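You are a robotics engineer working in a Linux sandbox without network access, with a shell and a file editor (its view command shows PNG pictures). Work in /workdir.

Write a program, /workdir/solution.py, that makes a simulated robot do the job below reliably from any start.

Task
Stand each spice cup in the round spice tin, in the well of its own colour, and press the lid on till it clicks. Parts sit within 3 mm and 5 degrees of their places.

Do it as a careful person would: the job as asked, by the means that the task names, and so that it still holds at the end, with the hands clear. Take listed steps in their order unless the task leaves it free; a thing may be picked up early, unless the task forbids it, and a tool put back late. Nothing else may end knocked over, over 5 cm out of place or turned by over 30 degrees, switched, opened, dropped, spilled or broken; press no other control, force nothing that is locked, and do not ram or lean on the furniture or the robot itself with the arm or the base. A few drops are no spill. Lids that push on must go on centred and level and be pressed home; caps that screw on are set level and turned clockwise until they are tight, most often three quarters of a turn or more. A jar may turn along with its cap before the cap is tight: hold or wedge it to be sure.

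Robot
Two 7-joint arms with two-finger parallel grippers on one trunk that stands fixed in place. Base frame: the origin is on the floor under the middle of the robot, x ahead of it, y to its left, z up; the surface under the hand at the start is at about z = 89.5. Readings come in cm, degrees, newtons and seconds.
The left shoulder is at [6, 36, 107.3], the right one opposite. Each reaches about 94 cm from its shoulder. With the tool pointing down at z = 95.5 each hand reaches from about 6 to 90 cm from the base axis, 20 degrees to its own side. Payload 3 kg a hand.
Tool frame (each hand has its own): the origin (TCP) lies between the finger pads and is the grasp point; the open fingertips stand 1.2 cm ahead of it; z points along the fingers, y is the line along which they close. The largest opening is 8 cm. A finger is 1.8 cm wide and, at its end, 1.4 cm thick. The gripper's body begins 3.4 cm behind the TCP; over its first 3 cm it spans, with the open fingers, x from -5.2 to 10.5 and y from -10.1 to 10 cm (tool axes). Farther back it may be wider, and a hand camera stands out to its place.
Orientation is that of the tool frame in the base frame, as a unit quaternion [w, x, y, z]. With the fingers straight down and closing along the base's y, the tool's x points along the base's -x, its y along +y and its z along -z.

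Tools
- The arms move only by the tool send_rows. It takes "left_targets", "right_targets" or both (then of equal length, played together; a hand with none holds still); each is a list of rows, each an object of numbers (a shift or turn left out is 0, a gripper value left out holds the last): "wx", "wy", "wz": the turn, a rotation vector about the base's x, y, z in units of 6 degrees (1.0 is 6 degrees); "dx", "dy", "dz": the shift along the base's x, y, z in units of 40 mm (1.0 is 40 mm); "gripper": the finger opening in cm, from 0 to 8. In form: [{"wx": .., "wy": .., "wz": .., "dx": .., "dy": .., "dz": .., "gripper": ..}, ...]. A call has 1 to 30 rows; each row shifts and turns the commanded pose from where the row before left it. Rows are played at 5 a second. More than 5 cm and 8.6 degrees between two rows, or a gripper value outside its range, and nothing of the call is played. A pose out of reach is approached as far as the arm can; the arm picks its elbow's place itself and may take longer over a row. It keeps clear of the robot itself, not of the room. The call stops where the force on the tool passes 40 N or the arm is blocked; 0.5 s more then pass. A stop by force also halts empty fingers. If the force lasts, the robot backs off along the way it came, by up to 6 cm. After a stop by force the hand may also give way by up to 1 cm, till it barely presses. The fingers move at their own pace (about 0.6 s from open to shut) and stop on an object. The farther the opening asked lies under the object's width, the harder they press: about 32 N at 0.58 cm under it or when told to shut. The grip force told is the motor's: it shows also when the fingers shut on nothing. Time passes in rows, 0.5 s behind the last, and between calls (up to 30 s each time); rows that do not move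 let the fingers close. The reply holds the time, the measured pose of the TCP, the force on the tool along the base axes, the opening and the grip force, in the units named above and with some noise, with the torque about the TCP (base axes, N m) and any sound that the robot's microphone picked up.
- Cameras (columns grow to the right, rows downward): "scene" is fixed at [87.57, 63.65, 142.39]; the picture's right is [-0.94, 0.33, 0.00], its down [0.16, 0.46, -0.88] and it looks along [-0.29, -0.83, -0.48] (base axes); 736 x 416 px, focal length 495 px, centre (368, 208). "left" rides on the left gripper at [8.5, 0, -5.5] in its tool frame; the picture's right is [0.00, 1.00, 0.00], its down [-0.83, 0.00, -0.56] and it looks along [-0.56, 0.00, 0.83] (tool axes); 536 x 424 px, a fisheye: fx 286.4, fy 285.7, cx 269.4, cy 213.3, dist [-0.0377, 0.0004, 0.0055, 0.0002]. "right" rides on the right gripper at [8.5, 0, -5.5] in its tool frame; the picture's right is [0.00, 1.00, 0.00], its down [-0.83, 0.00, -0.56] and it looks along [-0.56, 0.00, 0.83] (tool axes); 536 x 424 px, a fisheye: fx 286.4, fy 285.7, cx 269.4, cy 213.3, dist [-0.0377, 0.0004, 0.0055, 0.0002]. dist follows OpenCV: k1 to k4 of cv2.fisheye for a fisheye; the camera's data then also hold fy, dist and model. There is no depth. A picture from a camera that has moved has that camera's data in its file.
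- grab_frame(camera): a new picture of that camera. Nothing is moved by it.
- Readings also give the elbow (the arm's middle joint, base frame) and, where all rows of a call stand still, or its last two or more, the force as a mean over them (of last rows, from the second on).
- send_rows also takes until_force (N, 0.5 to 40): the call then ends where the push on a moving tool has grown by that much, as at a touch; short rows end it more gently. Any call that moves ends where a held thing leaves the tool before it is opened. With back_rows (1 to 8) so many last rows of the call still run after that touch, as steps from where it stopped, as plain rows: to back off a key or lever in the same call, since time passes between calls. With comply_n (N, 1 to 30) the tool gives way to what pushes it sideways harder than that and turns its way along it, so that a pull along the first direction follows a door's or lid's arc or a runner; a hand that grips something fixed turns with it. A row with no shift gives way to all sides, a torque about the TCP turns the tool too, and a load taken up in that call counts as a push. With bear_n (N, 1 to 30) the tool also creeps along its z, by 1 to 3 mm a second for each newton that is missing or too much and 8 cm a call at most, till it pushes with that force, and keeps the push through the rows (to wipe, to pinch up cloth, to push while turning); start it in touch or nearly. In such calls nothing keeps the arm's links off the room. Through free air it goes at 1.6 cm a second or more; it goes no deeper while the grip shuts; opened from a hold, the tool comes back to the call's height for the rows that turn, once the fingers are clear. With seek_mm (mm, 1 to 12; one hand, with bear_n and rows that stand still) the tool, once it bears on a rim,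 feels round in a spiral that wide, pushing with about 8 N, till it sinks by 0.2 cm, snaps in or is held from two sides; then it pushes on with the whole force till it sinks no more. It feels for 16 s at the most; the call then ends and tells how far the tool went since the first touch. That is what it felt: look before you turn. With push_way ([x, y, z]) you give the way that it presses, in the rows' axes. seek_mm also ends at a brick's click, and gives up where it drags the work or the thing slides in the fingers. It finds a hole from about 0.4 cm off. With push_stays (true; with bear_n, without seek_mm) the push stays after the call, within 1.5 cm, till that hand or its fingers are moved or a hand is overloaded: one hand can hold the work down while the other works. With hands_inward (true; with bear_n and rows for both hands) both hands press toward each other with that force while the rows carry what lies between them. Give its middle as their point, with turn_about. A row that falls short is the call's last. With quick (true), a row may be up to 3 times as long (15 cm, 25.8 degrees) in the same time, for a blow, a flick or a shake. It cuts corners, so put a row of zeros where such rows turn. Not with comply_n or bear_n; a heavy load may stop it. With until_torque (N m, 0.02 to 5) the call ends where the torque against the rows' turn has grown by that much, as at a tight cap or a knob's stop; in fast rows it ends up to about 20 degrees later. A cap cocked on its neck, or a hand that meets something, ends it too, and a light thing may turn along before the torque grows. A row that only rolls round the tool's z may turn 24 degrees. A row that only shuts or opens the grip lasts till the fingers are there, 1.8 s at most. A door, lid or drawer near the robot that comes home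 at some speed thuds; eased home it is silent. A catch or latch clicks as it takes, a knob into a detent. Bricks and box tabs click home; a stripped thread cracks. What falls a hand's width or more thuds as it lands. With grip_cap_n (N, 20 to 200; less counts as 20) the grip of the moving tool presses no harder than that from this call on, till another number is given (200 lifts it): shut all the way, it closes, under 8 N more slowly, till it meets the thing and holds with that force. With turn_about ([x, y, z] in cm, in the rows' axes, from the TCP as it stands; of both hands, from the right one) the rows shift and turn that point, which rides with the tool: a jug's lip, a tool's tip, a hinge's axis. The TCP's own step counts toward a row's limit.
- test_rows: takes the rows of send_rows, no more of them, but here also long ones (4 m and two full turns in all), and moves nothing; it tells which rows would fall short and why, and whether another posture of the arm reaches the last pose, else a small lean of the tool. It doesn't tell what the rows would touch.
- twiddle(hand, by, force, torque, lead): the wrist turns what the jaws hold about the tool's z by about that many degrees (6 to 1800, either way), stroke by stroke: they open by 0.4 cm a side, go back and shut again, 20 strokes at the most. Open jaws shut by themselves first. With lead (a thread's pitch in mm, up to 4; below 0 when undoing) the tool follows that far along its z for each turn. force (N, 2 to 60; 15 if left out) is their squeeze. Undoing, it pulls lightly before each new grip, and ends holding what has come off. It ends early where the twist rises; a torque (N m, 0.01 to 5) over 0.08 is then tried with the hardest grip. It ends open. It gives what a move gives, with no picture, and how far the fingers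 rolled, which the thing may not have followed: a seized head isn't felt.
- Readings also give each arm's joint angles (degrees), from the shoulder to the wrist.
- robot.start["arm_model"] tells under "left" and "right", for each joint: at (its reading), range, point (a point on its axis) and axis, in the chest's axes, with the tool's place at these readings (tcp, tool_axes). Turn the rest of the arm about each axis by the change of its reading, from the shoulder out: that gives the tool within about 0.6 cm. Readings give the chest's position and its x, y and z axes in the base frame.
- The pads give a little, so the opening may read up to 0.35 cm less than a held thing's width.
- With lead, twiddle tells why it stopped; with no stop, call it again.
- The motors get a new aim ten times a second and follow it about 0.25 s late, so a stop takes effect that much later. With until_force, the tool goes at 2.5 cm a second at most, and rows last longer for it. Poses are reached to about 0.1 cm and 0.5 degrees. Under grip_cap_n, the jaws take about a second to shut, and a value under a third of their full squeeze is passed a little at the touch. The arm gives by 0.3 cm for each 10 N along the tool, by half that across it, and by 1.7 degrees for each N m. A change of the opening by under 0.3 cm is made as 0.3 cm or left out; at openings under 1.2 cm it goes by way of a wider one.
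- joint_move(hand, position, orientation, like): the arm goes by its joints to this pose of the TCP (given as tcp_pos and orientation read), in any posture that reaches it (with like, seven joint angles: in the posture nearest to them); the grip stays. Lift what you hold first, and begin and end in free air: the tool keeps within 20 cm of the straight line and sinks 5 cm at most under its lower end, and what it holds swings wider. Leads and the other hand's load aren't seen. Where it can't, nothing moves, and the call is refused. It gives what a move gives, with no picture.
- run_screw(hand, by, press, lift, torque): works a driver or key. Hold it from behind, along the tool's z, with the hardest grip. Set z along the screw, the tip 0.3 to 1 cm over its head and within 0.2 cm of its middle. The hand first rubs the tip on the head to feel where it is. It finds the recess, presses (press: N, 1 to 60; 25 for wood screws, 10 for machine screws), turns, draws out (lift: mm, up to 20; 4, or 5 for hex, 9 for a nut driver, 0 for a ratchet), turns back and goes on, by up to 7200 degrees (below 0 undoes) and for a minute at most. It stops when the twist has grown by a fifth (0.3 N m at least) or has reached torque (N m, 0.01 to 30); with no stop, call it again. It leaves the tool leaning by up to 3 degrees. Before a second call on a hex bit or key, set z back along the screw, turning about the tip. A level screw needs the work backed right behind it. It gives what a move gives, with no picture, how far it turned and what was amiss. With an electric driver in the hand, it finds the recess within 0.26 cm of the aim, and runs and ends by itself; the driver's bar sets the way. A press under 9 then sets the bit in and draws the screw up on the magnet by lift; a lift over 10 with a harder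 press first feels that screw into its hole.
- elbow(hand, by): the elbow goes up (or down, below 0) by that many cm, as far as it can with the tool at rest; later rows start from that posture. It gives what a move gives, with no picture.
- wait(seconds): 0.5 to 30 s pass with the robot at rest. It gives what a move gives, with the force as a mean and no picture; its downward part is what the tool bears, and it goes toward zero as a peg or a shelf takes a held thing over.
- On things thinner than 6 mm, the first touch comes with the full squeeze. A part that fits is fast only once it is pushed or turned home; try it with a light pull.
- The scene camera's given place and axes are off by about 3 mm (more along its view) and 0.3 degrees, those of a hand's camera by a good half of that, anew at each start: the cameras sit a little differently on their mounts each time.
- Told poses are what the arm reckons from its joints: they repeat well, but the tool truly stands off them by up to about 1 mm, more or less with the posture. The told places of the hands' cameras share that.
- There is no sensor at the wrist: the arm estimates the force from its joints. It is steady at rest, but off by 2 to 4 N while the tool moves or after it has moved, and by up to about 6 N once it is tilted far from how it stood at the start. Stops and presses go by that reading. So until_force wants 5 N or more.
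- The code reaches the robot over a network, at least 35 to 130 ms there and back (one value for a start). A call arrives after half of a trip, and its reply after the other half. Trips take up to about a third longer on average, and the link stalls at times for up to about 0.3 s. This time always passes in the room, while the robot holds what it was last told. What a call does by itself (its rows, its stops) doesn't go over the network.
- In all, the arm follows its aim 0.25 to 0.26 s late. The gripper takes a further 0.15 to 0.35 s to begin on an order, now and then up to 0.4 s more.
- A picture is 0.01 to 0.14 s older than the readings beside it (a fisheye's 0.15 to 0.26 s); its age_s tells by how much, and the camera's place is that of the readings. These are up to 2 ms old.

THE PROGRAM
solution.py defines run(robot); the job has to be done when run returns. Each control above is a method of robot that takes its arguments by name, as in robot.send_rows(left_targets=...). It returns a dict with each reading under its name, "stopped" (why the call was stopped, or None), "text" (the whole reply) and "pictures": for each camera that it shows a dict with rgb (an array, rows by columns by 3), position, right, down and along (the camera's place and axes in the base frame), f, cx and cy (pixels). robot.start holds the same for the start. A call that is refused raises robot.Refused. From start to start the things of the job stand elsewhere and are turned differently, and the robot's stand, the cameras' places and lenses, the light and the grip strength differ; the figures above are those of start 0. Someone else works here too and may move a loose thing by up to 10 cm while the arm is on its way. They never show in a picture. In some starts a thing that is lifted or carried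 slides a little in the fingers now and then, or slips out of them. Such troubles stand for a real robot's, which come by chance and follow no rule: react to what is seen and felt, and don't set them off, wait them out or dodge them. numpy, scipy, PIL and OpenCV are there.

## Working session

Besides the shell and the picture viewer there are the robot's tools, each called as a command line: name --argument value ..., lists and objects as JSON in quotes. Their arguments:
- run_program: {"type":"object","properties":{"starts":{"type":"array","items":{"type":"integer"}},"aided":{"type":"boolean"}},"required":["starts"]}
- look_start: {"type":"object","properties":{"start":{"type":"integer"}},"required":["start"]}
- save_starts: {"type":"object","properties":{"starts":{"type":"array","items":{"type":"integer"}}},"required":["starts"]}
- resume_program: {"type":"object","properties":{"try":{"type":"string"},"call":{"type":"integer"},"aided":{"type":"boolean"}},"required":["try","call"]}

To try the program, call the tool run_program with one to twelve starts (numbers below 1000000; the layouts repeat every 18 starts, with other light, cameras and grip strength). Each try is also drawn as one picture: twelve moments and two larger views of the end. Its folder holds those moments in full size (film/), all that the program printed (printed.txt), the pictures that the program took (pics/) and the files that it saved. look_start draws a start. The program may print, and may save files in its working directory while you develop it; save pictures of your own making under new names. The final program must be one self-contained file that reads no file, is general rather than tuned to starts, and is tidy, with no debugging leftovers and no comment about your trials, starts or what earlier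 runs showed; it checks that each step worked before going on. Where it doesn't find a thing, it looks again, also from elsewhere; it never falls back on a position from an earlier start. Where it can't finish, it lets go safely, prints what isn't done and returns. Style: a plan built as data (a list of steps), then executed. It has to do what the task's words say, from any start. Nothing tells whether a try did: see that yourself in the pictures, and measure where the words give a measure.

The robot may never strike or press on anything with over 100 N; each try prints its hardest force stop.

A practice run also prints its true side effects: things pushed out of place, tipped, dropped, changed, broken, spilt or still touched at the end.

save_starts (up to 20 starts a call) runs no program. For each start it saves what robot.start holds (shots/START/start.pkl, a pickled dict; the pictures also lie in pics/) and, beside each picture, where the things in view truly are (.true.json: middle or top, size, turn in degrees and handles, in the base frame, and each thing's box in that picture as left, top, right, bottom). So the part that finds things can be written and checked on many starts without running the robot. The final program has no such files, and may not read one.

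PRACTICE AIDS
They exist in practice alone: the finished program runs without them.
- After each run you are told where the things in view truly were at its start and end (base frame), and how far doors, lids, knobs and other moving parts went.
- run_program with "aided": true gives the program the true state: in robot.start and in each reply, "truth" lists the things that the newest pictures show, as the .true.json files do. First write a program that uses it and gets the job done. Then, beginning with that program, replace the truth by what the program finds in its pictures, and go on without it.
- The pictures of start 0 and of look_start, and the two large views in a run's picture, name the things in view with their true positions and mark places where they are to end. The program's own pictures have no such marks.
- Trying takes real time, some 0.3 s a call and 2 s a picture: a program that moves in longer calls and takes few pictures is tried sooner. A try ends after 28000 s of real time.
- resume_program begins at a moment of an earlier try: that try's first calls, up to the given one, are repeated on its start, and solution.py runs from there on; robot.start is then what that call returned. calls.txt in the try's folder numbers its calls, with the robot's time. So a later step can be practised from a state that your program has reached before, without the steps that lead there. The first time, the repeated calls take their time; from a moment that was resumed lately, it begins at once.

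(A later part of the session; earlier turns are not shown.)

```bash
cd /workdir && ls && wc -l src/*.py && cat src/a_model.py src/c_arms.py
```

```text
calib.py
case_fits.pkl
cases.pkl
colstat.py
dev.py
dump.py
geo.py
grid.py
held_cases.pkl
mk.py
mkcases.py
mont.py
mont2.py
pics
probe2.py
runs
shots
show.py
showcases.py
solution.py
src
src_v1
src_v2
start0
sv_after.txt
sv_before.txt
t_black.py
t_blue.py
t_cases.py
t_cl.py
t_close.py
t_edge.py
t_find.py
t_gam.py
t_held.py
t_held2.py
t_heldstat.py
t_joints.py
t_miss.py
t_plan.py
t_rescue.py
t_seated.py
t_survey.py
t_sv.py
t_true.py
tail_inject.py
tail_log.py
tail_resume.py
tail_survey.py
tail_tip.py
true_fits.pkl
view
zoom.py
  354 src/a_model.py
  459 src/b_vision.py
  133 src/c_arms.py
  288 src/d_room.py
  473 src/e_job.py
 1707 total
"""Stand eight spice cups in the wells of their colours, then press the tin's lid on.

Lengths are in cm, angles in degrees and poses in the robot's base frame.
"""
import re
from collections import Counter, namedtuple
from dataclasses import dataclass, replace
from functools import cached_property, lru_cache, partial
from itertools import product, takewhile

import cv2
import numpy as np
from scipy import ndimage
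from scipy.optimize import linear_sum_assignment
from scipy.spatial.transform import Rotation

UP = np.array([0.0, 0.0, 1.0])
BENCH = 89.5
HANDS = ("right", "left")
SIDE = {"left": 1, "right": -1}


class Setback(Exception):
    """A step didn't go as planned and has to be tried again."""


class OutOfReach(Setback):
    """An arm didn't get to a pose."""


class Lost(Setback):
    """A thing wasn't found anywhere on the bench."""


# ---------------------------------------------------------------- geometry

def unit(v):
    return v / (np.linalg.norm(v, axis=-1, keepdims=True) + 1e-12)


def turn(rotvec):
    return Rotation.from_rotvec(rotvec, degrees=True).as_matrix()


def rotvec(matrix):
    return Rotation.from_matrix(matrix).as_rotvec(degrees=True)


def angle_between(a, b):
    return np.degrees(np.arccos(np.clip(unit(a) @ unit(b), -1, 1)))


def swing(a, b):
    """The shortest rotation that takes direction a to direction b."""
    return turn(unit(np.cross(a, b)) * angle_between(a, b))


def heading(angle):
    angle = np.radians(angle)
    return np.stack([np.cos(angle), np.sin(angle), np.zeros_like(angle)], -1)


def azimuth(v):
    return np.degrees(np.arctan2(v[1], v[0]))


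def apart(a, b):
    """Distance as seen from above."""
    return np.linalg.norm((np.asarray(a) - b)[..., :2], axis=-1)


class Pose(namedtuple("Pose", "pos rot")):
    def apply(self, points):
        return points @ self.rot.T + self.pos

    def local(self, points):
        return (points - self.pos) @ self.rot

    def times(self, other):
        return Pose(self.apply(other.pos), self.rot @ other.rot)

    def inverse(self):
        return Pose(-self.pos @ self.rot, self.rot.T)

    def raised(self, height):
        return Pose(self.pos + height * UP, self.rot)


def freedom(shift, tilt=0, frame=np.eye(3), pivot=np.zeros(3)):
    """How far a thing may be off, along a frame's axes and about them through a pivot: columns of (shift, turn)."""
    basis = np.zeros((6, 6))
    basis[:3, :3] = frame * shift
    basis[3:, 3:] = frame * np.radians(tilt)
    basis[:3, 3:] = np.cross(pivot, basis[3:, 3:].T).T
    return basis


# ---------------------------------------------------------------- the parts

BLANK, OUTLINE, CREASE, HUE_CREASE = range(4)      # how a corner of a profile shows in pictures


class Lathe:
    """A solid of revolution. Its profile runs from the axis at the foot to the axis at the top."""
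    CELL, PAD = 0.04, 3.0

    def __init__(self, profile, patches=(), knob_width=0.0, grip_height=0.0):
        self.profile = np.array([corner[:2] for corner in profile], float)
        self.marks = [corner[2] for corner in profile]
        self.radius, self.height = self.profile.max(0)
        self.knob_width, self.grip_height = knob_width, grip_height
        along = unit(np.diff(self.profile, axis=0))
        self.normals = np.c_[along[:, 1], -along[:, 0]]
        # Painted spots: r, z, the normal's r and z, weight, whether black, and the angle round the axis.
        self.patches = np.array([(*patch, angle) for patch in patches
                                 for angle in np.radians(np.arange(0, 360, 20))])
        self.hull = cv2.convexHull(self.profile.astype(np.float32))[:, 0]
        self.shell = np.vstack([r * heading(np.arange(0, 360, 10)) + z * UP for r, z in self.hull if r > 0])

    @cached_property
    def _distances(self):
        r, z = np.meshgrid(np.arange(0, self.radius + self.PAD, self.CELL),
                           np.arange(-self.PAD, self.height + self.PAD, self.CELL), indexing="ij")
        section = np.vstack([self.profile, self.profile[::-1] * [-1, 1]]).astype(np.float32)
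        return -np.vectorize(lambda a, b: cv2.pointPolygonTest(section, (a, b), True))(r, z)

    def distance(self, points):
        """Signed distance of points, given in the solid's frame, from its surface."""
        cell = np.stack([np.hypot(points[..., 0], points[..., 1]), points[..., 2] + self.PAD], -1) / self.CELL
        near = np.clip(np.rint(cell), 0, np.array(self._distances.shape) - 1).astype(int)
        beyond = np.maximum(np.linalg.norm(cell - near, axis=-1) - 1, 0) * self.CELL
        return self._distances[near[..., 0], near[..., 1]] + beyond

    def edges(self, eye):
        """The edges that may show from an eye: points, tangents, and how much brightness counts."""
        eye_r, eye_angle = np.hypot(*eye[:2]) + 1e-9, azimuth(eye)
        parts = []
        for i, ((r, z), mark) in enumerate(zip(self.profile, self.marks)):
            if mark == BLANK:
                continue
            angles = np.linspace(0, 360, int(16 + 16 * r), endpoint=False)
            facing = [n_r * (eye_r * np.cos(np.radians(angles)) - r) + n_z * (eye[2] - z) > 0
                      for n_r, n_z in self.normals[i - 1:i + 1]]
            shown = facing[0] != facing[1] if mark == OUTLINE else facing[0] | facing[1]
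            parts.append(arc(z * UP, r, eye_angle + angles[shown], 0.1 if mark == HUE_CREASE else 1.0))
            n_r, n_z = self.normals[i]
            if self.marks[i + 1] != BLANK and n_r > 0.9:
                cosine = (r - n_z * (eye[2] - z) / n_r) / eye_r
                heights = np.arange(z + 0.15, self.profile[i + 1, 1] - 0.1, 0.3)
                for side in (-1, 1) if abs(cosine) < 0.95 else ():
                    line = r * heading(eye_angle + side * np.degrees(np.arccos(cosine))) + heights[:, None] * UP
                    parts.append((line, np.tile(UP, (len(line), 1)), np.ones(len(line))))
        return join(parts)


def arc(centre, radius, angles, brightness=1.0):
    return centre + radius * heading(angles), heading(angles + 90), np.full(len(angles), brightness)


def join(parts):
    return tuple(np.concatenate(column) for column in zip(*parts))


def cup_shape(r):
    return Lathe([(0, 0, BLANK), (r - 0.3, 0, OUTLINE), (r, 0.26, OUTLINE), (r, 3.12, CREASE),
                  (r - 0.34, 3.12, CREASE), (r - 0.34, 2.4, BLANK), (0.45, 2.4, BLANK), (0.45, 3.85, BLANK),
                  (0.75, 4.0, OUTLINE), (0.75, 4.75, OUTLINE), (0.6, 4.9, OUTLINE), (0, 4.9, BLANK)],
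                 patches=[(r, 0.7, 1, 0, 1, 0), (r, 1.6, 1, 0, 1, 0), (r, 2.5, 1, 0, 1, 0),
                          (r - 0.17, 3.12, 0, 1, 0.8, 0), (0.75, 4.4, 1, 0, 0.4, 0), (0.35, 4.9, 0, 1, 0.3, 0),
                          (r - 0.6, 0, 0, -1, 1, 0), (r / 3, 0, 0, -1, 0.5, 0)],
                 knob_width=1.38, grip_height=4.55)


LID_SHAPE = Lathe([(0, 1.2, BLANK), (8.85, 1.2, BLANK), (8.85, 0, BLANK), (9.12, 0, BLANK),
                   (9.1, 1.44, HUE_CREASE), (0.9, 1.5, BLANK), (0.9, 2.3, BLANK), (1.38, 2.48, OUTLINE),
                   (1.38, 3.75, OUTLINE), (1.15, 4.0, OUTLINE), (0, 4.0, BLANK)],
                  patches=[(8.5, 1.5, 0, 1, 1, 0), (6.5, 1.5, 0, 1, 0.5, 0), (4.0, 1.5, 0, 1, 0.3, 0),
                           (1.38, 3.0, 1, 0, 1, 1), (0.7, 4.0, 0, 1, 0.7, 1)],
                  knob_width=2.76, grip_height=3.3)
TIN_SHAPE = Lathe([(0, 0, BLANK), (8.75, 0, BLANK), (8.75, 5.6, HUE_CREASE), (8.43, 5.6, OUTLINE),
                   (8.43, 0.35, BLANK), (0, 0.35, BLANK)])
WELL_RING, WELL_FLOOR, WELL_TOP, WELL_PLAY = 5.85, 0.4, 1.3, 0.07
LID_SEAT = 4.4                                     # height of the closed lid's lower edge

CENTRE_CUP = "orange"
RING_CUPS = ("yellow", "red", "green", "blue", "purple", "black", "white")
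CUPS = RING_CUPS + (CENTRE_CUP,)
SHAPES = {**dict.fromkeys(RING_CUPS, cup_shape(2.33)), CENTRE_CUP: cup_shape(2.88),
          "lid": LID_SHAPE, "tin": TIN_SHAPE}


@dataclass
class Thing:
    """A cup (named by its colour) or the lid, with the pose of the middle of its foot."""
    name: str
    pose: Pose

    @property
    def shape(self):
        return SHAPES[self.name]

    @property
    def pos(self):
        return self.pose.pos

    @property
    def axis(self):
        return self.pose.rot[:, 2]

    @property
    def tilt(self):
        return angle_between(self.axis, UP)

    @property
    def middle(self):
        return self.on_axis(self.shape.height / 2)

    @property
    def knob(self):
        return self.on_axis(self.shape.grip_height)

    @property
    def span(self):
        """Its width between the fingers."""
        return self.shape.knob_width

    @property
    def shell(self):
        return self.pose.apply(self.shape.shell)

    @property
    def bottom(self):
        return self.shell[:, 2].min()

    @property
    def stands_on_bench(self):
        return self.tilt < 6 and self.pos[2] < BENCH + 0.25

    @property
    def parts(self):
        return [self]

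    def on_axis(self, height):
        return self.pos + height * self.axis

    def at(self, pose):
        return replace(self, pose=pose)

    def nudged(self, motion):
        """Shifted, and turned about its middle."""
        rot = turn(np.degrees(motion[3:]))
        return self.at(Pose(self.middle + motion[:3] + rot @ (self.pos - self.middle), rot @ self.pose.rot))

    def distance(self, points):
        return self.shape.distance(self.pose.local(points))

    def hides(self, points, eye):
        rays = unit(eye - points)
        size = np.hypot(self.shape.radius, self.shape.height / 2)
        nearest = ((self.middle - points) * rays).sum(1)
        close = np.linalg.norm(points + nearest[:, None] * rays - self.middle, axis=1) < size
        steps = np.maximum(nearest[close, None] + np.arange(-size, size, 0.15), 0)
        hidden = np.zeros(len(points), bool)
        hidden[close] = (self.distance(points[close, None] + steps[..., None] * rays[close, None]) < -0.05).any(1)
        return hidden

    def local_edges(self, eye):
        return self.shape.edges(eye)

    def edges(self, eye):
        points, tangents, brightness = self.local_edges(self.pose.local(eye))
        return self.pose.apply(points), tangents @ self.pose.rot.T, brightness


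class SunkCup(Thing):
    """A cup inside the tin, where its foot doesn't show."""

    def local_edges(self, eye):
        edges = self.shape.edges(eye)
        return tuple(column[edges[0][:, 2] > WELL_TOP] for column in edges)


class ClaspedCup(Thing):
    """A cup that is taken across its body, because its knob can't be got at."""

    @property
    def span(self):
        return 2 * self.shape.radius


@dataclass
class Tin(Thing):
    ring: tuple = ()                               # the wells' colours, counter-clockwise from the tin's x
    seated: frozenset = frozenset()                # the cups that stand in their wells

    @property
    def parts(self):
        return [self] + [standing(colour, self.seat(colour), SunkCup) for colour in self.seated]

    def well(self, colour):
        if colour == CENTRE_CUP:
            return WELL_FLOOR * UP
        return WELL_RING * heading(self.ring.index(colour) * 360 / len(self.ring)) + WELL_FLOOR * UP

    def seat(self, name):
        """Where a cup's or the lid's foot belongs."""
        return self.pose.apply(LID_SEAT * UP if name == "lid" else self.well(name))

    def offset(self, thing):
        """How far a cup's or the lid's middle is from where it belongs."""
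        return np.linalg.norm(thing.middle - standing(thing.name, self.seat(thing.name)).middle)

    def local_edges(self, eye):
        parts = [self.shape.edges(eye)]
        for colour in CUPS:
            floor, radius = self.well(colour), SHAPES[colour].radius + WELL_PLAY
            if colour in self.seated:
                parts.append(standing(colour, floor, SunkCup).edges(eye))
                continue
            towards = azimuth(eye - floor)
            parts.append(arc(floor + (WELL_TOP - WELL_FLOOR) * UP, radius, towards + np.arange(-75, 76, 10)))
            parts.append(arc(floor, radius - 0.02, towards + np.arange(105, 256, 10)))
        return join(parts)


def standing(name, pos, kind=Thing):
    return kind(name, Pose(np.array(pos, float), np.eye(3)))


# ---------------------------------------------------------------- the hand

def box_surface(low, high, spacing):
    axes = [np.linspace(a, b, int(np.ceil((b - a) / spacing)) + 1) for a, b in zip(low, high)]
    grid = np.stack(np.meshgrid(*axes), -1).reshape(-1, 3)
    return grid[(np.isclose(grid, low) | np.isclose(grid, high)).any(1)]


CAMERA = Pose(np.array([8.5, 0, -5.5]), np.array([[0, -0.83, -0.56], [1, 0, 0], [0, -0.56, 0.83]]))
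PALM = box_surface((-2.3, -10.1, -7), (2.3, 10.1, -3.4), 0.9)
BODY = np.vstack([PALM,
                  box_surface((-3.2, -10.4, -11), (3.2, 10.4, -7), 1.6),
                  box_surface((-5.2, -1.8, -8), (-2.3, 1.8, -4.2), 0.9),
                  box_surface((-4.6, -4.6, -22), (4.6, 9, -11), 2.3),
                  CAMERA.apply(box_surface((-1.7, -1.7, -2.4), (1.7, 1.7, 0.3), 0.9))])
FINGERTIP = 1.2
FINGER = np.vstack([box_surface((-0.9, 0, -0.9), (0.9, 1.4, FINGERTIP), 0.35),
                    box_surface((-1.0, 0.6, -2.0), (1.0, 2.1, -0.9), 0.4),
                    box_surface((-1.1, 0.6, -3.4), (1.1, 2.7, -2.0), 0.4)])


def fingers(width):
    one = FINGER + [0, width / 2, 0]
    return np.vstack([one, one * [1, -1, 1]])



# ---------------------------------------------------------------- the arms

DOWN = np.diag([-1.0, 1.0, -1.0])
SHOULDERS = {hand: np.array([6, 36 * side, 107.3]) for hand, side in SIDE.items()}
WRIST_BACK, WRIST_ASIDE = 20.7, 8.8
WRIST_NEAREST, WRIST_FARTHEST = 34.0, 70.8         # from the shoulder
ROLL_RANGE = 135                                   # the last joint's travel to either side of its middle
STILL = [{"dx": 0.0}] * 3                          # rows in which the arm settles


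def tool_rot(yaw, tilt=0.0):
    """Fingers down, leaning by tilt away from the camera, which is on the robot's side at yaw 0."""
    return turn(yaw * UP) @ turn([0, -tilt, 0]) @ DOWN


def middle_yaw(hand, pos):
    return azimuth(pos - SHOULDERS[hand]) - 45 * SIDE[hand]


def yaw_of(hand, pose):
    """The tool's yaw, counted so that it never passes the stop of the last joint."""
    middle = middle_yaw(hand, pose.pos)
    return middle + (azimuth(pose.rot[:, 1]) - middle + 90) % 360 - 180


def within(hand, pos, distance):
    """A place, drawn towards a hand's shoulder if it is farther from it than this."""
    return pos + max(apart(pos, SHOULDERS[hand]) - distance, 0) * unit((SHOULDERS[hand] - pos) * [1, 1, 0])


def lean_of(pose):
    return angle_between(pose.rot[:, 2], -UP)


def in_reach(hand, pose):
    x, y, z = pose.local(SHOULDERS[hand])
    return (WRIST_NEAREST < np.hypot(np.hypot(x, y) - WRIST_ASIDE, z + WRIST_BACK) < WRIST_FARTHEST
            and abs(yaw_of(hand, pose) - middle_yaw(hand, pose.pos)) < ROLL_RANGE)


def straight_path(hand, start, goal, stride):
    """Poses from start to goal, in steps of at most `stride` that begin and end gently."""
    yaws = yaw_of(hand, start), yaw_of(hand, goal)
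    first, last = (turn(-yaw * UP) @ pose.rot for yaw, pose in zip(yaws, (start, goal)))
    lean = rotvec(last @ first.T)
    needed = max(np.linalg.norm(goal.pos - start.pos) / stride, np.hypot(yaws[1] - yaws[0], np.linalg.norm(lean)) / 8)
    count = np.arange(1, int(needed) + 4)
    steps = np.minimum(np.minimum(count, count[::-1]), 3)
    return [Pose(start.pos + s * (goal.pos - start.pos),
                 turn(np.interp(s, (0, 1), yaws) * UP) @ turn(s * lean) @ first)
            for s in np.r_[0, steps.cumsum()] / steps.sum()]


def row(shift, rot=np.eye(3)):
    return dict(zip(("dx", "dy", "dz", "wx", "wy", "wz"), map(float, [*shift / 4, *rotvec(rot) / 6])))


class Arms:
    """Both arms, with their newest readings."""

    def __init__(self, robot):
        self.robot, self.readings = robot, robot.start
        self.clicks = 0                            # how many have been heard

    def tool(self, hand):
        w, x, y, z = self.readings[f"{hand}_orientation"]
        return Pose(np.array(self.readings[f"{hand}_tcp_pos"], float), Rotation.from_quat([x, y, z, w]).as_matrix())

    def width(self, hand):
        return self.readings[f"{hand}_width"]

    def view(self, hand, picture):
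        return View(picture, self.tool(hand), self.width(hand))

    def look(self, hand):
        return self.view(hand, self.robot.grab_frame(camera=hand)["pictures"][hand])

    def call(self, control, **arguments):
        """Make a move; returns why it was stopped, if it was."""
        try:
            self.readings = control(**arguments)
        except self.robot.Refused as refusal:
            raise Setback(f"the robot refused a move ({refusal})") from None
        self.clicks += len(re.findall("heard:.*(?:snap|click)", self.readings["text"]))
        return self.readings["stopped"]

    def send(self, hand, rows, **options):
        for first in range(0, len(rows), 30):
            stopped = self.call(self.robot.send_rows, **{f"{hand}_targets": rows[first:first + 30]}, **options)
            if stopped:
                return stopped
        return None

    def rows(self, hand, goals, stride):
        rows, start = [], self.tool(hand)
        for goal in goals:
            path = straight_path(hand, start, goal, stride)
            rows += [row(b.pos - a.pos, b.rot @ a.rot.T) for a, b in zip(path, path[1:])]
            start = goal
        return rows

    def go(self, hand, *goals, stride=3.5):
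        """Through free air, by way of some poses to the last, and come to rest there."""
        for _ in range(2):
            stopped = self.send(hand, self.rows(hand, goals, stride) + STILL)
            if stopped:
                raise Setback(stopped.split(";")[0])
            goals, tool = goals[-1:], self.tool(hand)
            if np.linalg.norm(tool.pos - goals[0].pos) < 0.4 and np.linalg.norm(rotvec(tool.rot @ goals[0].rot.T)) < 1.5:
                return
        raise OutOfReach(f"the {hand} arm fell short")

    def feel(self, hand, *goals, force=7, stride=0.45):
        """Slowly by way of some poses, until something pushes back; returns whether something did."""
        stopped = self.send(hand, self.rows(hand, goals, stride), until_force=force)
        given = self.tool(hand).pos - goals[-1].pos
        if not stopped and np.linalg.norm(given) > 0.5:    # the arm has given way and still presses
            self.send(hand, [row(given / 2)] * 2)
        return bool(stopped)

    def grip(self, hand, width):
        self.send(hand, [{"gripper": float(width)}])

    def untwist(self, hand):
        """An arm whose shoulder has wound up goes high up and from there, by its joints, to its first posture."""
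        start, tool = self.robot.start, self.tool(hand)
        if abs(self.readings[f"{hand}_joint angles"][2]) > 55:
            self.send(hand, self.rows(hand, [tool.raised(max(BENCH + 28 - tool.pos[2], 0))], 3.5))
            if self.tool(hand).pos[2] > BENCH + 21:
                self.call(self.robot.joint_move, hand=hand, position=start[f"{hand}_tcp_pos"],
                          orientation=start[f"{hand}_orientation"], like=start[f"{hand}_joint angles"])
```

```bash
cd /workdir && cat src/e_job.py
```

```text
# ---------------------------------------------------------------- the job

def lookout(hand, x, y, z, yaw=0):
    return hand, Pose(np.array([x, y, z], float), tool_rot(yaw))


def lookouts_round(spot, preferred):
    """Three places above a spot from which a hand's camera sees it from different sides."""
    hand = min(HANDS, key=lambda hand: apart(spot, SHOULDERS[hand]) - 8 * (hand == preferred))
    middle, yaw = within(hand, spot, 72), azimuth(spot - SHOULDERS[hand])
    places = middle + np.array([[1, 10, 0], [-9, 0, 0], [1, -10, 0]]) @ turn(yaw * UP).T
    return [lookout(hand, x, y, 111, yaw) for x, y, _ in places]


PARKED = dict(lookout(hand, 46, 46 * side, 116) for hand, side in SIDE.items())
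SURVEY = [lookout("left", 77, 28, 112, -70), lookout("left", 64, 12, 114),
          lookout("right", 60, -40, 114), lookout("right", 77, -32, 112, 70), lookout("right", 72, -8, 114)]
SEARCH_SPOTS = [np.array([x, y, BENCH]) for x in (60, 80) for y in (-45, -20, 5, 30)]


def label(name):
    return f"{name} cup" if name in CUPS else name


class Job:
    def __init__(self, robot):
        self.arms, self.room = Arms(robot), Room()
        self.first_views = [self.arms.view(hand, robot.start["pictures"][hand]) for hand in HANDS]
        self.hand = HANDS[0]                       # the hand at work; the other one is parked
        self.held = None                           # what it holds, with the pose in the tool's frame
        self.clicks_before_lid = np.inf            # how many had been heard when the lid was last lifted
        self.closed = False

    # ------------------------------------------------ moving and looking

    @property
    def tool(self):
        return self.arms.tool(self.hand)

    def above(self, pose):
        return hover(pose, carried(self.held, pose))

    def is_parked(self, hand):
        return np.linalg.norm(self.arms.tool(hand).pos - PARKED[hand].pos) < 2

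    def move(self, hand, goal):
        load = self.held if hand == self.hand else None
        try:
            self.arms.go(hand, *self.room.route(hand, self.arms.tool(hand), goal, self.arms.width(hand), load))
        except OutOfReach:
            self.room.shunned.append(goal)
            raise

    def travel(self, hand, goal):
        """Bring a hand to a pose above the things, with the other hand out of its way."""
        other = HANDS[1 - HANDS.index(hand)]
        if not self.is_parked(other):
            self.move(other, PARKED[other])
        if not self.held:
            self.hand = hand
            self.arms.untwist(hand)
        self.move(hand, goal)

    def look(self, hand):
        """A picture from a hand. What the hand holds is measured anew, and then left out of the picture."""
        view = self.arms.look(hand)
        if self.held:
            if hand == self.hand:
                self.check_grip()
                sighting = fit_held(carried(self.held, self.tool), view)
                print("  held", round(sighting.score, 2), self.tool.local(sighting.thing.knob), sighting.thing.axis * 57.3)  # DEBUG
                if sighting.score > 0.4:
                    self.held = in_hand(sighting.thing, self.tool)
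            view.clear = view.clear_of([carried(self.held, self.tool)])
        return view

    def has_grip(self):
        return abs(self.arms.width(self.hand) - self.held.span) < 0.45

    def check_grip(self):
        if not self.has_grip():
            raise Setback(f"the fingers don't hold the {label(self.held.name)}")

    def believe(self, name, sighting):
        print("  find", name, round(sighting.score, 2), sighting.thing and (sighting.thing.pos, round(sighting.thing.tilt)))  # DEBUG
        if sighting.is_sure:
            self.room.place(sighting.thing)
        return sighting.is_sure

    def find(self, name, views):
        """Look for a thing in pictures, first where it was, then on the bench; returns whether it was found."""
        known, others = self.room.things.get(name), self.room.others(name)
        if name == "tin":
            sighting = fit_tin(known, views, others) if known else NOT_SEEN
            if sighting.score < 0.7:
                anew = find_tin(views, known.ring, known.seated, others) if known else find_tin(views)
                sighting = best_of([sighting, anew])
        else:
            sighting = fit_again(known, views, others) if known else NOT_SEEN
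            if not sighting.is_sure:
                sighting = find_standing(name, views, others, known and known.pos)
        return self.believe(name, sighting)

    def search(self, name):
        """Look for a thing from three sides: first at its last place, then all over the bench."""
        room = self.room
        room.forget(name)
        last = room.things[name].pos if name in room.things else room.last_places.get(name, np.mean(SEARCH_SPOTS, 0))
        spots, visited = sorted([last, *SEARCH_SPOTS], key=partial(apart, last)), []
        while spots:
            visited.append(spots.pop(0))
            views = []
            for hand, pose in lookouts_round(visited[-1], self.hand):
                self.travel(hand, pose)
                views.append(self.look(hand))
            found = self.find("tin", views)
            if name != "tin":
                sighting = room.likeliest(find_anyhow(name, views, room.others(name), room.tin, visited[-1]))
                thing = sighting.thing
                print("  anyhow", round(sighting.score, 2), thing and (thing.middle, round(thing.tilt)))  # DEBUG
                unsure = sighting.score > 0.35 and not (sighting.is_sure and thing.stands_on_bench)
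                if unsure and apart(visited, thing.middle).min() > 7:
                    spots.insert(0, thing.middle)  # it is worth a look from closer by
                    continue
                found = self.believe(name, sighting)
            if found:
                return
        raise Lost(f"the {label(name)} can't be found")

    def locate(self, name, view):
        """Measure a thing in a picture from close by; returns how far it is from where it was thought to be."""
        before = self.room.things[name]
        if not self.find(name, [view]):
            self.search(name)
            return np.inf
        after = self.room.things[name]
        return np.linalg.norm([after.pos - before.pos, after.knob - before.knob], axis=1).max()

    # ------------------------------------------------ handling

    def open_fingers(self, hand, width):
        if abs(self.arms.width(hand) - width) > 0.3:
            self.arms.grip(hand, width)

    def approach(self, name):
        """Bring the best hand above a thing until a picture from there agrees; returns the transfer."""
        for _ in range(4):
            transfer = self.room.choose_next_move(self.room.things[name])
            hand, planned, grasp = transfer.hand, transfer.thing, transfer.grasp
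            print("  transfer", name, hand, type(planned).__name__, round(transfer.cost, 2), transfer.spot, round(yaw_of(hand, grasp)), "lean", round(lean_of(grasp)), "rel", round(angle_between(planned.axis, -grasp.rot[:, 2])), "gap", self.room.gaps([grasp], transfer.width, name), round(transfer.width, 1))  # DEBUG
            self.open_fingers(hand, transfer.width)
            self.travel(hand, hover(grasp, planned))
            if self.locate(name, self.look(hand)) < 1.0:
                height = planned.pose.local(grasp.pos)[2]
                shift = self.room.things[name].on_axis(height) - planned.on_axis(height)
                return transfer._replace(thing=planned.at(Pose(planned.pos + shift, planned.pose.rot)),
                                         grasp=Pose(grasp.pos + shift, grasp.rot))
        raise Setback(f"the {label(name)} isn't where it seemed to be")

    def pick(self, name):
        """Take a thing and lift it; returns the transfer that the grasp was chosen for."""
        transfer = self.approach(name)
        hand, thing, grasp = transfer.hand, transfer.thing, transfer.grasp
        self.room.forget(name)
        if not thing.stands_on_bench:
            self.room.shunned.append(grasp)
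        self.arms.feel(hand, lead_in(grasp), grasp)
        if np.linalg.norm(self.tool.pos - grasp.pos) > (0.4 if thing.stands_on_bench else 0.9):
            raise Setback(f"the fingers met something on their way to the {label(name)}")
        self.arms.grip(hand, 0)
        self.held = in_hand(thing, grasp)
        self.check_grip()
        self.arms.go(hand, self.room.choose_lift(hand, grasp, self.held), stride=2)
        self.look(hand)
        return transfer

    def let_go(self):
        """Open the fingers and rise clear."""
        thing = carried(self.held, self.tool)
        self.arms.grip(self.hand, release_width(thing))
        self.room.things[thing.name], self.held = Thing(thing.name, thing.pose), None
        self.arms.go(self.hand, hover(self.tool, thing), stride=2)

    def put_down(self, near):
        """Leave the held thing on the nearest spot that is bare, and where it will stand if there is one."""
        hand, name = self.hand, self.held.name
        options = [(spot, *self.room.choose_laying(hand, self.held, spot, yaw_of(hand, self.tool)))
                   for spot in self.room.free_spots(self.held, near)]
        for spot, cost, pose in sorted(options, key=lambda option: option[1] > LYING_COST):
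            if pose is None:
                continue
            self.travel(hand, self.above(pose))
            if not looks_bare(self.look(hand), spot, self.held.shape.radius + 0.5):
                continue
            pose = laying(self.held, spot, pose.rot)
            print("  lay", spot, round(cost, 1), round(lean_of(pose)), round(carried(self.held, pose).tilt))  # DEBUG
            self.arms.feel(hand, self.above(pose), pose.raised(-1.2))
            self.check_grip()
            if self.tool.pos[2] < pose.pos[2] + 1.3:
                self.let_go()
                if self.room.things[name].tilt < RIGHTS_ITSELF:
                    self.room.things[name] = standing(name, spot)
                else:
                    self.room.forget(name)
                return
            self.arms.go(hand, self.above(pose), stride=2)
        raise Setback("there is no room to put it down")

    def recover(self):
        """After a setback: get the hand up and empty. A lid that has clicked would take the tin along."""
        if self.held and self.lid_has_clicked():
            self.let_go()
        if self.held and not self.has_grip():
            self.room.last_places[self.held.name] = self.tool.pos
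            self.arms.grip(self.hand, release_width(self.held))
            self.held = None
        if self.tool.pos[2] < BENCH + 15:
            self.arms.go(self.hand, self.tool.raised(BENCH + 16 - self.tool.pos[2]), stride=2)
        self.arms.untwist(self.hand)
        if self.held:
            self.put_down(self.tool.pos)

    def set_down_here(self):
        """The last resort: lower what the hand holds until it rests on something, and let it go."""
        if self.held:
            name = self.held.name
            self.arms.feel(self.hand, self.tool.raised(BENCH - 0.5 - carried(self.held, self.tool).bottom))
            self.let_go()
            self.room.forget(name)

    # ------------------------------------------------ cups

    def aim_at_well(self):
        """Hold the cup above its well until a picture of both agrees; returns the tool pose that seats it."""
        hand, name = self.hand, self.held.name
        pose = None
        for _ in range(6):
            if pose is None:
                pose = self.room.choose_placing(hand, self.held, self.room.tin.seat(name), yaw_of(hand, self.tool)).pose
            if pose is None:
                raise Setback("the well can't be reached with this grasp")
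            self.travel(hand, self.above(pose))
            self.locate("tin", self.look(hand))
            aim = placing(self.held, self.room.tin.seat(name), pose.rot)
            off, swung = apart(aim.pos, self.tool.pos), np.linalg.norm(rotvec(aim.rot @ self.tool.rot.T))
            if off < 0.6 and swung < 4:
                return aim
            pose = aim if off < 1.5 and swung < 8 else None
        raise Setback("the cup doesn't come to rest above its well")

    def lower_into_well(self):
        """Lower the held cup until it meets the well's floor, or its edge, from which it slides in when let go."""
        for _ in range(3):
            aim = self.aim_at_well()
            self.arms.go(self.hand, self.above(aim).raised(-0.5))
            if not self.arms.feel(self.hand, aim.raised(1.5)):
                self.arms.feel(self.hand, aim.raised(-0.6), stride=0.3)
            self.check_grip()
            print("  short", self.tool.pos - aim.pos)  # DEBUG
            if self.tool.pos[2] - aim.pos[2] < WELL_TOP - WELL_FLOOR + 0.1:
                return
            self.arms.go(self.hand, self.above(aim), stride=2)
        raise Setback("the cup keeps meeting something above its well")

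    def feels_seated(self, name):
        """Touch a cup's or the lid's knob from above with shut fingers; returns whether it is as low as it should be."""
        tin = self.room.tin
        thing = standing(name, tin.seat(name) + (BENCH - tin.pos[2]) * UP)
        poses = grasps(thing, 0, thing.shape.height + FINGERTIP)
        for hand in sorted(HANDS, key=lambda hand: hand != self.hand):
            touch = self.room.choose(hand, poses, thing, 0, yaw_of(hand, self.arms.tool(hand))).pose
            if touch:
                self.travel(hand, hover(touch, thing))
                self.arms.grip(hand, 0)
                self.arms.feel(hand, touch.raised(-0.9))
                error = self.tool.pos[2] - touch.pos[2]
                print("  probe", name, round(error, 2))  # DEBUG
                self.arms.go(hand, hover(touch, thing), stride=2)
                return abs(error) < 0.3
        return False

    def check_seated(self, name, view=None):
        """Count a cup as seated if a picture shows that clearly, or else if it feels so."""
        self.room.set_seated(name, False)
        if not (view and looks_seated(name, self.room.tin, view) or self.feels_seated(name)):
            self.room.forget(name)
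            raise Setback(f"the {label(name)} isn't down in its well")
        self.room.set_seated(name, True)

    def make_room(self, cup):
        """If a fallen cup is hard to get at, take its neighbour out or push it round; returns whether that was done."""
        room = self.room
        excess = room.choose_rescue(cup).cost - CRAMPED_COST
        neighbour, nudge = room.in_the_way(cup), room.choose_nudge(cup)
        print("  make room", round(excess, 1), neighbour, nudge.cost, nudge.hand, nudge.shift)  # DEBUG
        if neighbour and excess > 0:
            room.set_seated(neighbour, False)
            self.put_down(self.pick(neighbour).spot)
        elif max(nudge.cost, 0) < excess:
            room.shunned.append(nudge.pose)
            self.open_fingers(nudge.hand, 0)
            self.travel(nudge.hand, hover(nudge.pose, cup))
            room.forget(cup.name)
            if not self.arms.feel(nudge.hand, nudge.pose):
                self.arms.feel(nudge.hand, Pose(nudge.pose.pos + nudge.shift, nudge.pose.rot))
            self.arms.go(nudge.hand, hover(self.tool, cup), stride=2)
        else:
            return False
        return True

    # ------------------------------------------------ the lid

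    def inspect_tin(self, hand, pose):
        """Measure the tin as the hand that is to bring the lid sees it, and check every cup once more."""
        self.open_fingers(hand, open_width(self.room.things["lid"]))
        for _ in range(2):
            self.travel(hand, Pose(self.room.tin.pos + 14 * UP, pose.rot))
            view = self.look(hand)
            if self.locate("tin", view) < 1.0:
                break
        else:
            raise Setback("the tin isn't where it seemed to be")
        for name in CUPS:
            self.check_seated(name, view)

    def press_lid(self, rot):
        """Set the held lid level over the rim and press until it clicks."""
        hand, seat = self.hand, self.room.tin.seat("lid")
        self.travel(hand, self.above(placing(self.held, seat, rot)))
        self.look(hand)
        aim = placing(self.held, seat, rot)
        self.arms.go(hand, self.above(aim))
        self.arms.feel(hand, aim.raised(-0.5), stride=0.3)
        self.look(hand)
        lid = carried(self.held, self.tool)
        print("  lid at", lid.pos - seat, round(lid.tilt, 1), self.tool.pos - aim.pos)  # DEBUG
        if self.room.tin.offset(lid) > 0.7 or lid.tilt > 2.5:
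            raise Setback("the lid doesn't go level over the rim")
        for force in 30, 36:
            self.arms.feel(hand, self.tool.raised(-3.5), force=force, stride=0.15)
            print("  lid", self.tool.pos - aim.pos, self.arms.clicks)  # DEBUG
            if self.lid_has_clicked():
                return
        raise Setback("the lid doesn't click")

    def lid_has_clicked(self):
        return self.arms.clicks > self.clicks_before_lid

    # ------------------------------------------------ the steps

    def survey(self):
        views = list(self.first_views)
        for hand, pose in SURVEY:
            self.travel(hand, pose)
            views.append(self.look(hand))
        if not self.find("tin", views):
            self.search("tin")
        for name in ("lid", *CUPS):
            if not self.find(name, views):
                attempt(f"find the {label(name)}", partial(self.search, name))
        self.room.clutter = Clutter(views, self.room.things.values())

    def seat_cup(self, name):
        """Bring a cup to its well or, where that takes another grasp, first to a better spot."""
        if name not in self.room.things:
            self.search(name)
        cup = self.room.things[name]
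        if self.room.tin.offset(cup) < 0.45 and cup.tilt < 6:
            return self.check_seated(name)
        if not cup.stands_on_bench and self.make_room(cup):
            return self.room.forget(name)
        transfer = self.pick(name)
        if transfer.spot is not None:
            return self.put_down(transfer.spot)
        self.lower_into_well()
        self.let_go()
        view = self.look(self.hand)
        self.locate("tin", view)
        self.check_seated(name, view)

    def close_lid(self):
        """Press the lid on or, where it lies awkwardly, first bring it to a better spot."""
        if "lid" not in self.room.things:
            self.search("lid")
        planned = self.room.choose_next_move(self.room.things["lid"])
        if planned.spot is None:
            self.inspect_tin(planned.hand, planned.placing)
        self.clicks_before_lid = self.arms.clicks
        transfer = self.pick("lid")
        if planned.spot is not None or transfer.spot is not None or transfer.hand != planned.hand:
            return self.put_down(self.tool.pos if transfer.spot is None else transfer.spot)
        self.press_lid(planned.placing.rot)
        self.let_go()

    def check_lid(self):
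        """Count the tin as closed if a picture shows the lid level and home, or else if it feels so."""
        tin = self.room.tin
        seen = fit_again(standing("lid", tin.seat("lid")), [self.look(self.hand)], [])
        print("  lid seen", round(seen.score, 2), seen.thing.pos - tin.seat("lid"), round(seen.thing.tilt, 1))  # DEBUG
        self.closed = seen.is_sure and tin.offset(seen.thing) < 0.5 and seen.thing.tilt < 2 or self.feels_seated("lid")
        if not self.closed:
            raise Setback("the lid doesn't sit level on the tin")

    def withdraw(self):
        for hand in sorted(HANDS, key=lambda hand: hand != self.hand):
            self.move(hand, PARKED[hand])


# ---------------------------------------------------------------- the plan

class Step(namedtuple("Step", "goal action is_done needs", defaults=[()])):
    def is_open(self):
        return not self.is_done() and all(step.is_done() for step in self.needs)


TRIES, TURNS = 8, 3                                # tries in one turn of a step, and turns


def make_plan(job):
    """Cups near the tin go first, so that the later ones are carried over a bare bench."""
    room = job.room
    order = sorted(CUPS, key=lambda name: apart(room.things[name].pos, room.tin.pos) if name in room.things else np.inf)
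    cups = [Step(f"stand the {name} cup in its well", partial(job.seat_cup, name), partial(room.is_seated, name))
            for name in order]
    lid = Step("press the lid on till it clicks", job.close_lid, job.lid_has_clicked, tuple(cups))
    return [*cups, lid, Step("make sure that the lid is home", job.check_lid, lambda: job.closed, (lid,))]


def attempt(goal, action):
    """Returns what went wrong, if anything did."""
    try:
        action()
    except (Setback, ArithmeticError, LookupError, ValueError, cv2.error) as setback:
        if not isinstance(setback, Setback): import traceback; print("CRASH", traceback.format_exc())  # DEBUG
        print(f"Trying to {goal}: {setback}.")
        return setback
    return None


def take_turn(job, step):
    """Work at a step, with a recovery after each setback, till it is done or should wait for the others."""
    remedies = [("get the hand clear", job.recover)] * 3 + [("let go", job.set_down_here)]
    for _ in range(TRIES):
        setback = attempt(step.goal, step.action)
        if setback:
            any(attempt(*remedy) is None for remedy in remedies)
        if not step.is_open() or isinstance(setback, Lost):
            return


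def execute(job, plan):
    """Give the open steps their turns, in order; returns those that are left undone."""
    turns = Counter()
    while ready := [step for step in plan if step.is_open() and turns[step] < TURNS]:
        step = min(ready, key=lambda step: turns[step])
        turns[step] += 1
        take_turn(job, step)
        if step.is_done():
            print(f"Done: {step.goal}.")
    return [step for step in plan if not step.is_done()]


def run(robot):
    job = Job(robot)
    first = Step("find the tin, its lid and the cups", job.survey, lambda: job.room.clutter is not None)
    last = Step("take the hands away", job.withdraw, lambda: all(map(job.is_parked, HANDS)))
    undone = execute(job, [first])
    plan = make_plan(job)
    undone += plan if undone else execute(job, plan)
    for step in undone + execute(job, [last]):
        print(f"NOT DONE: {step.goal}.")
```

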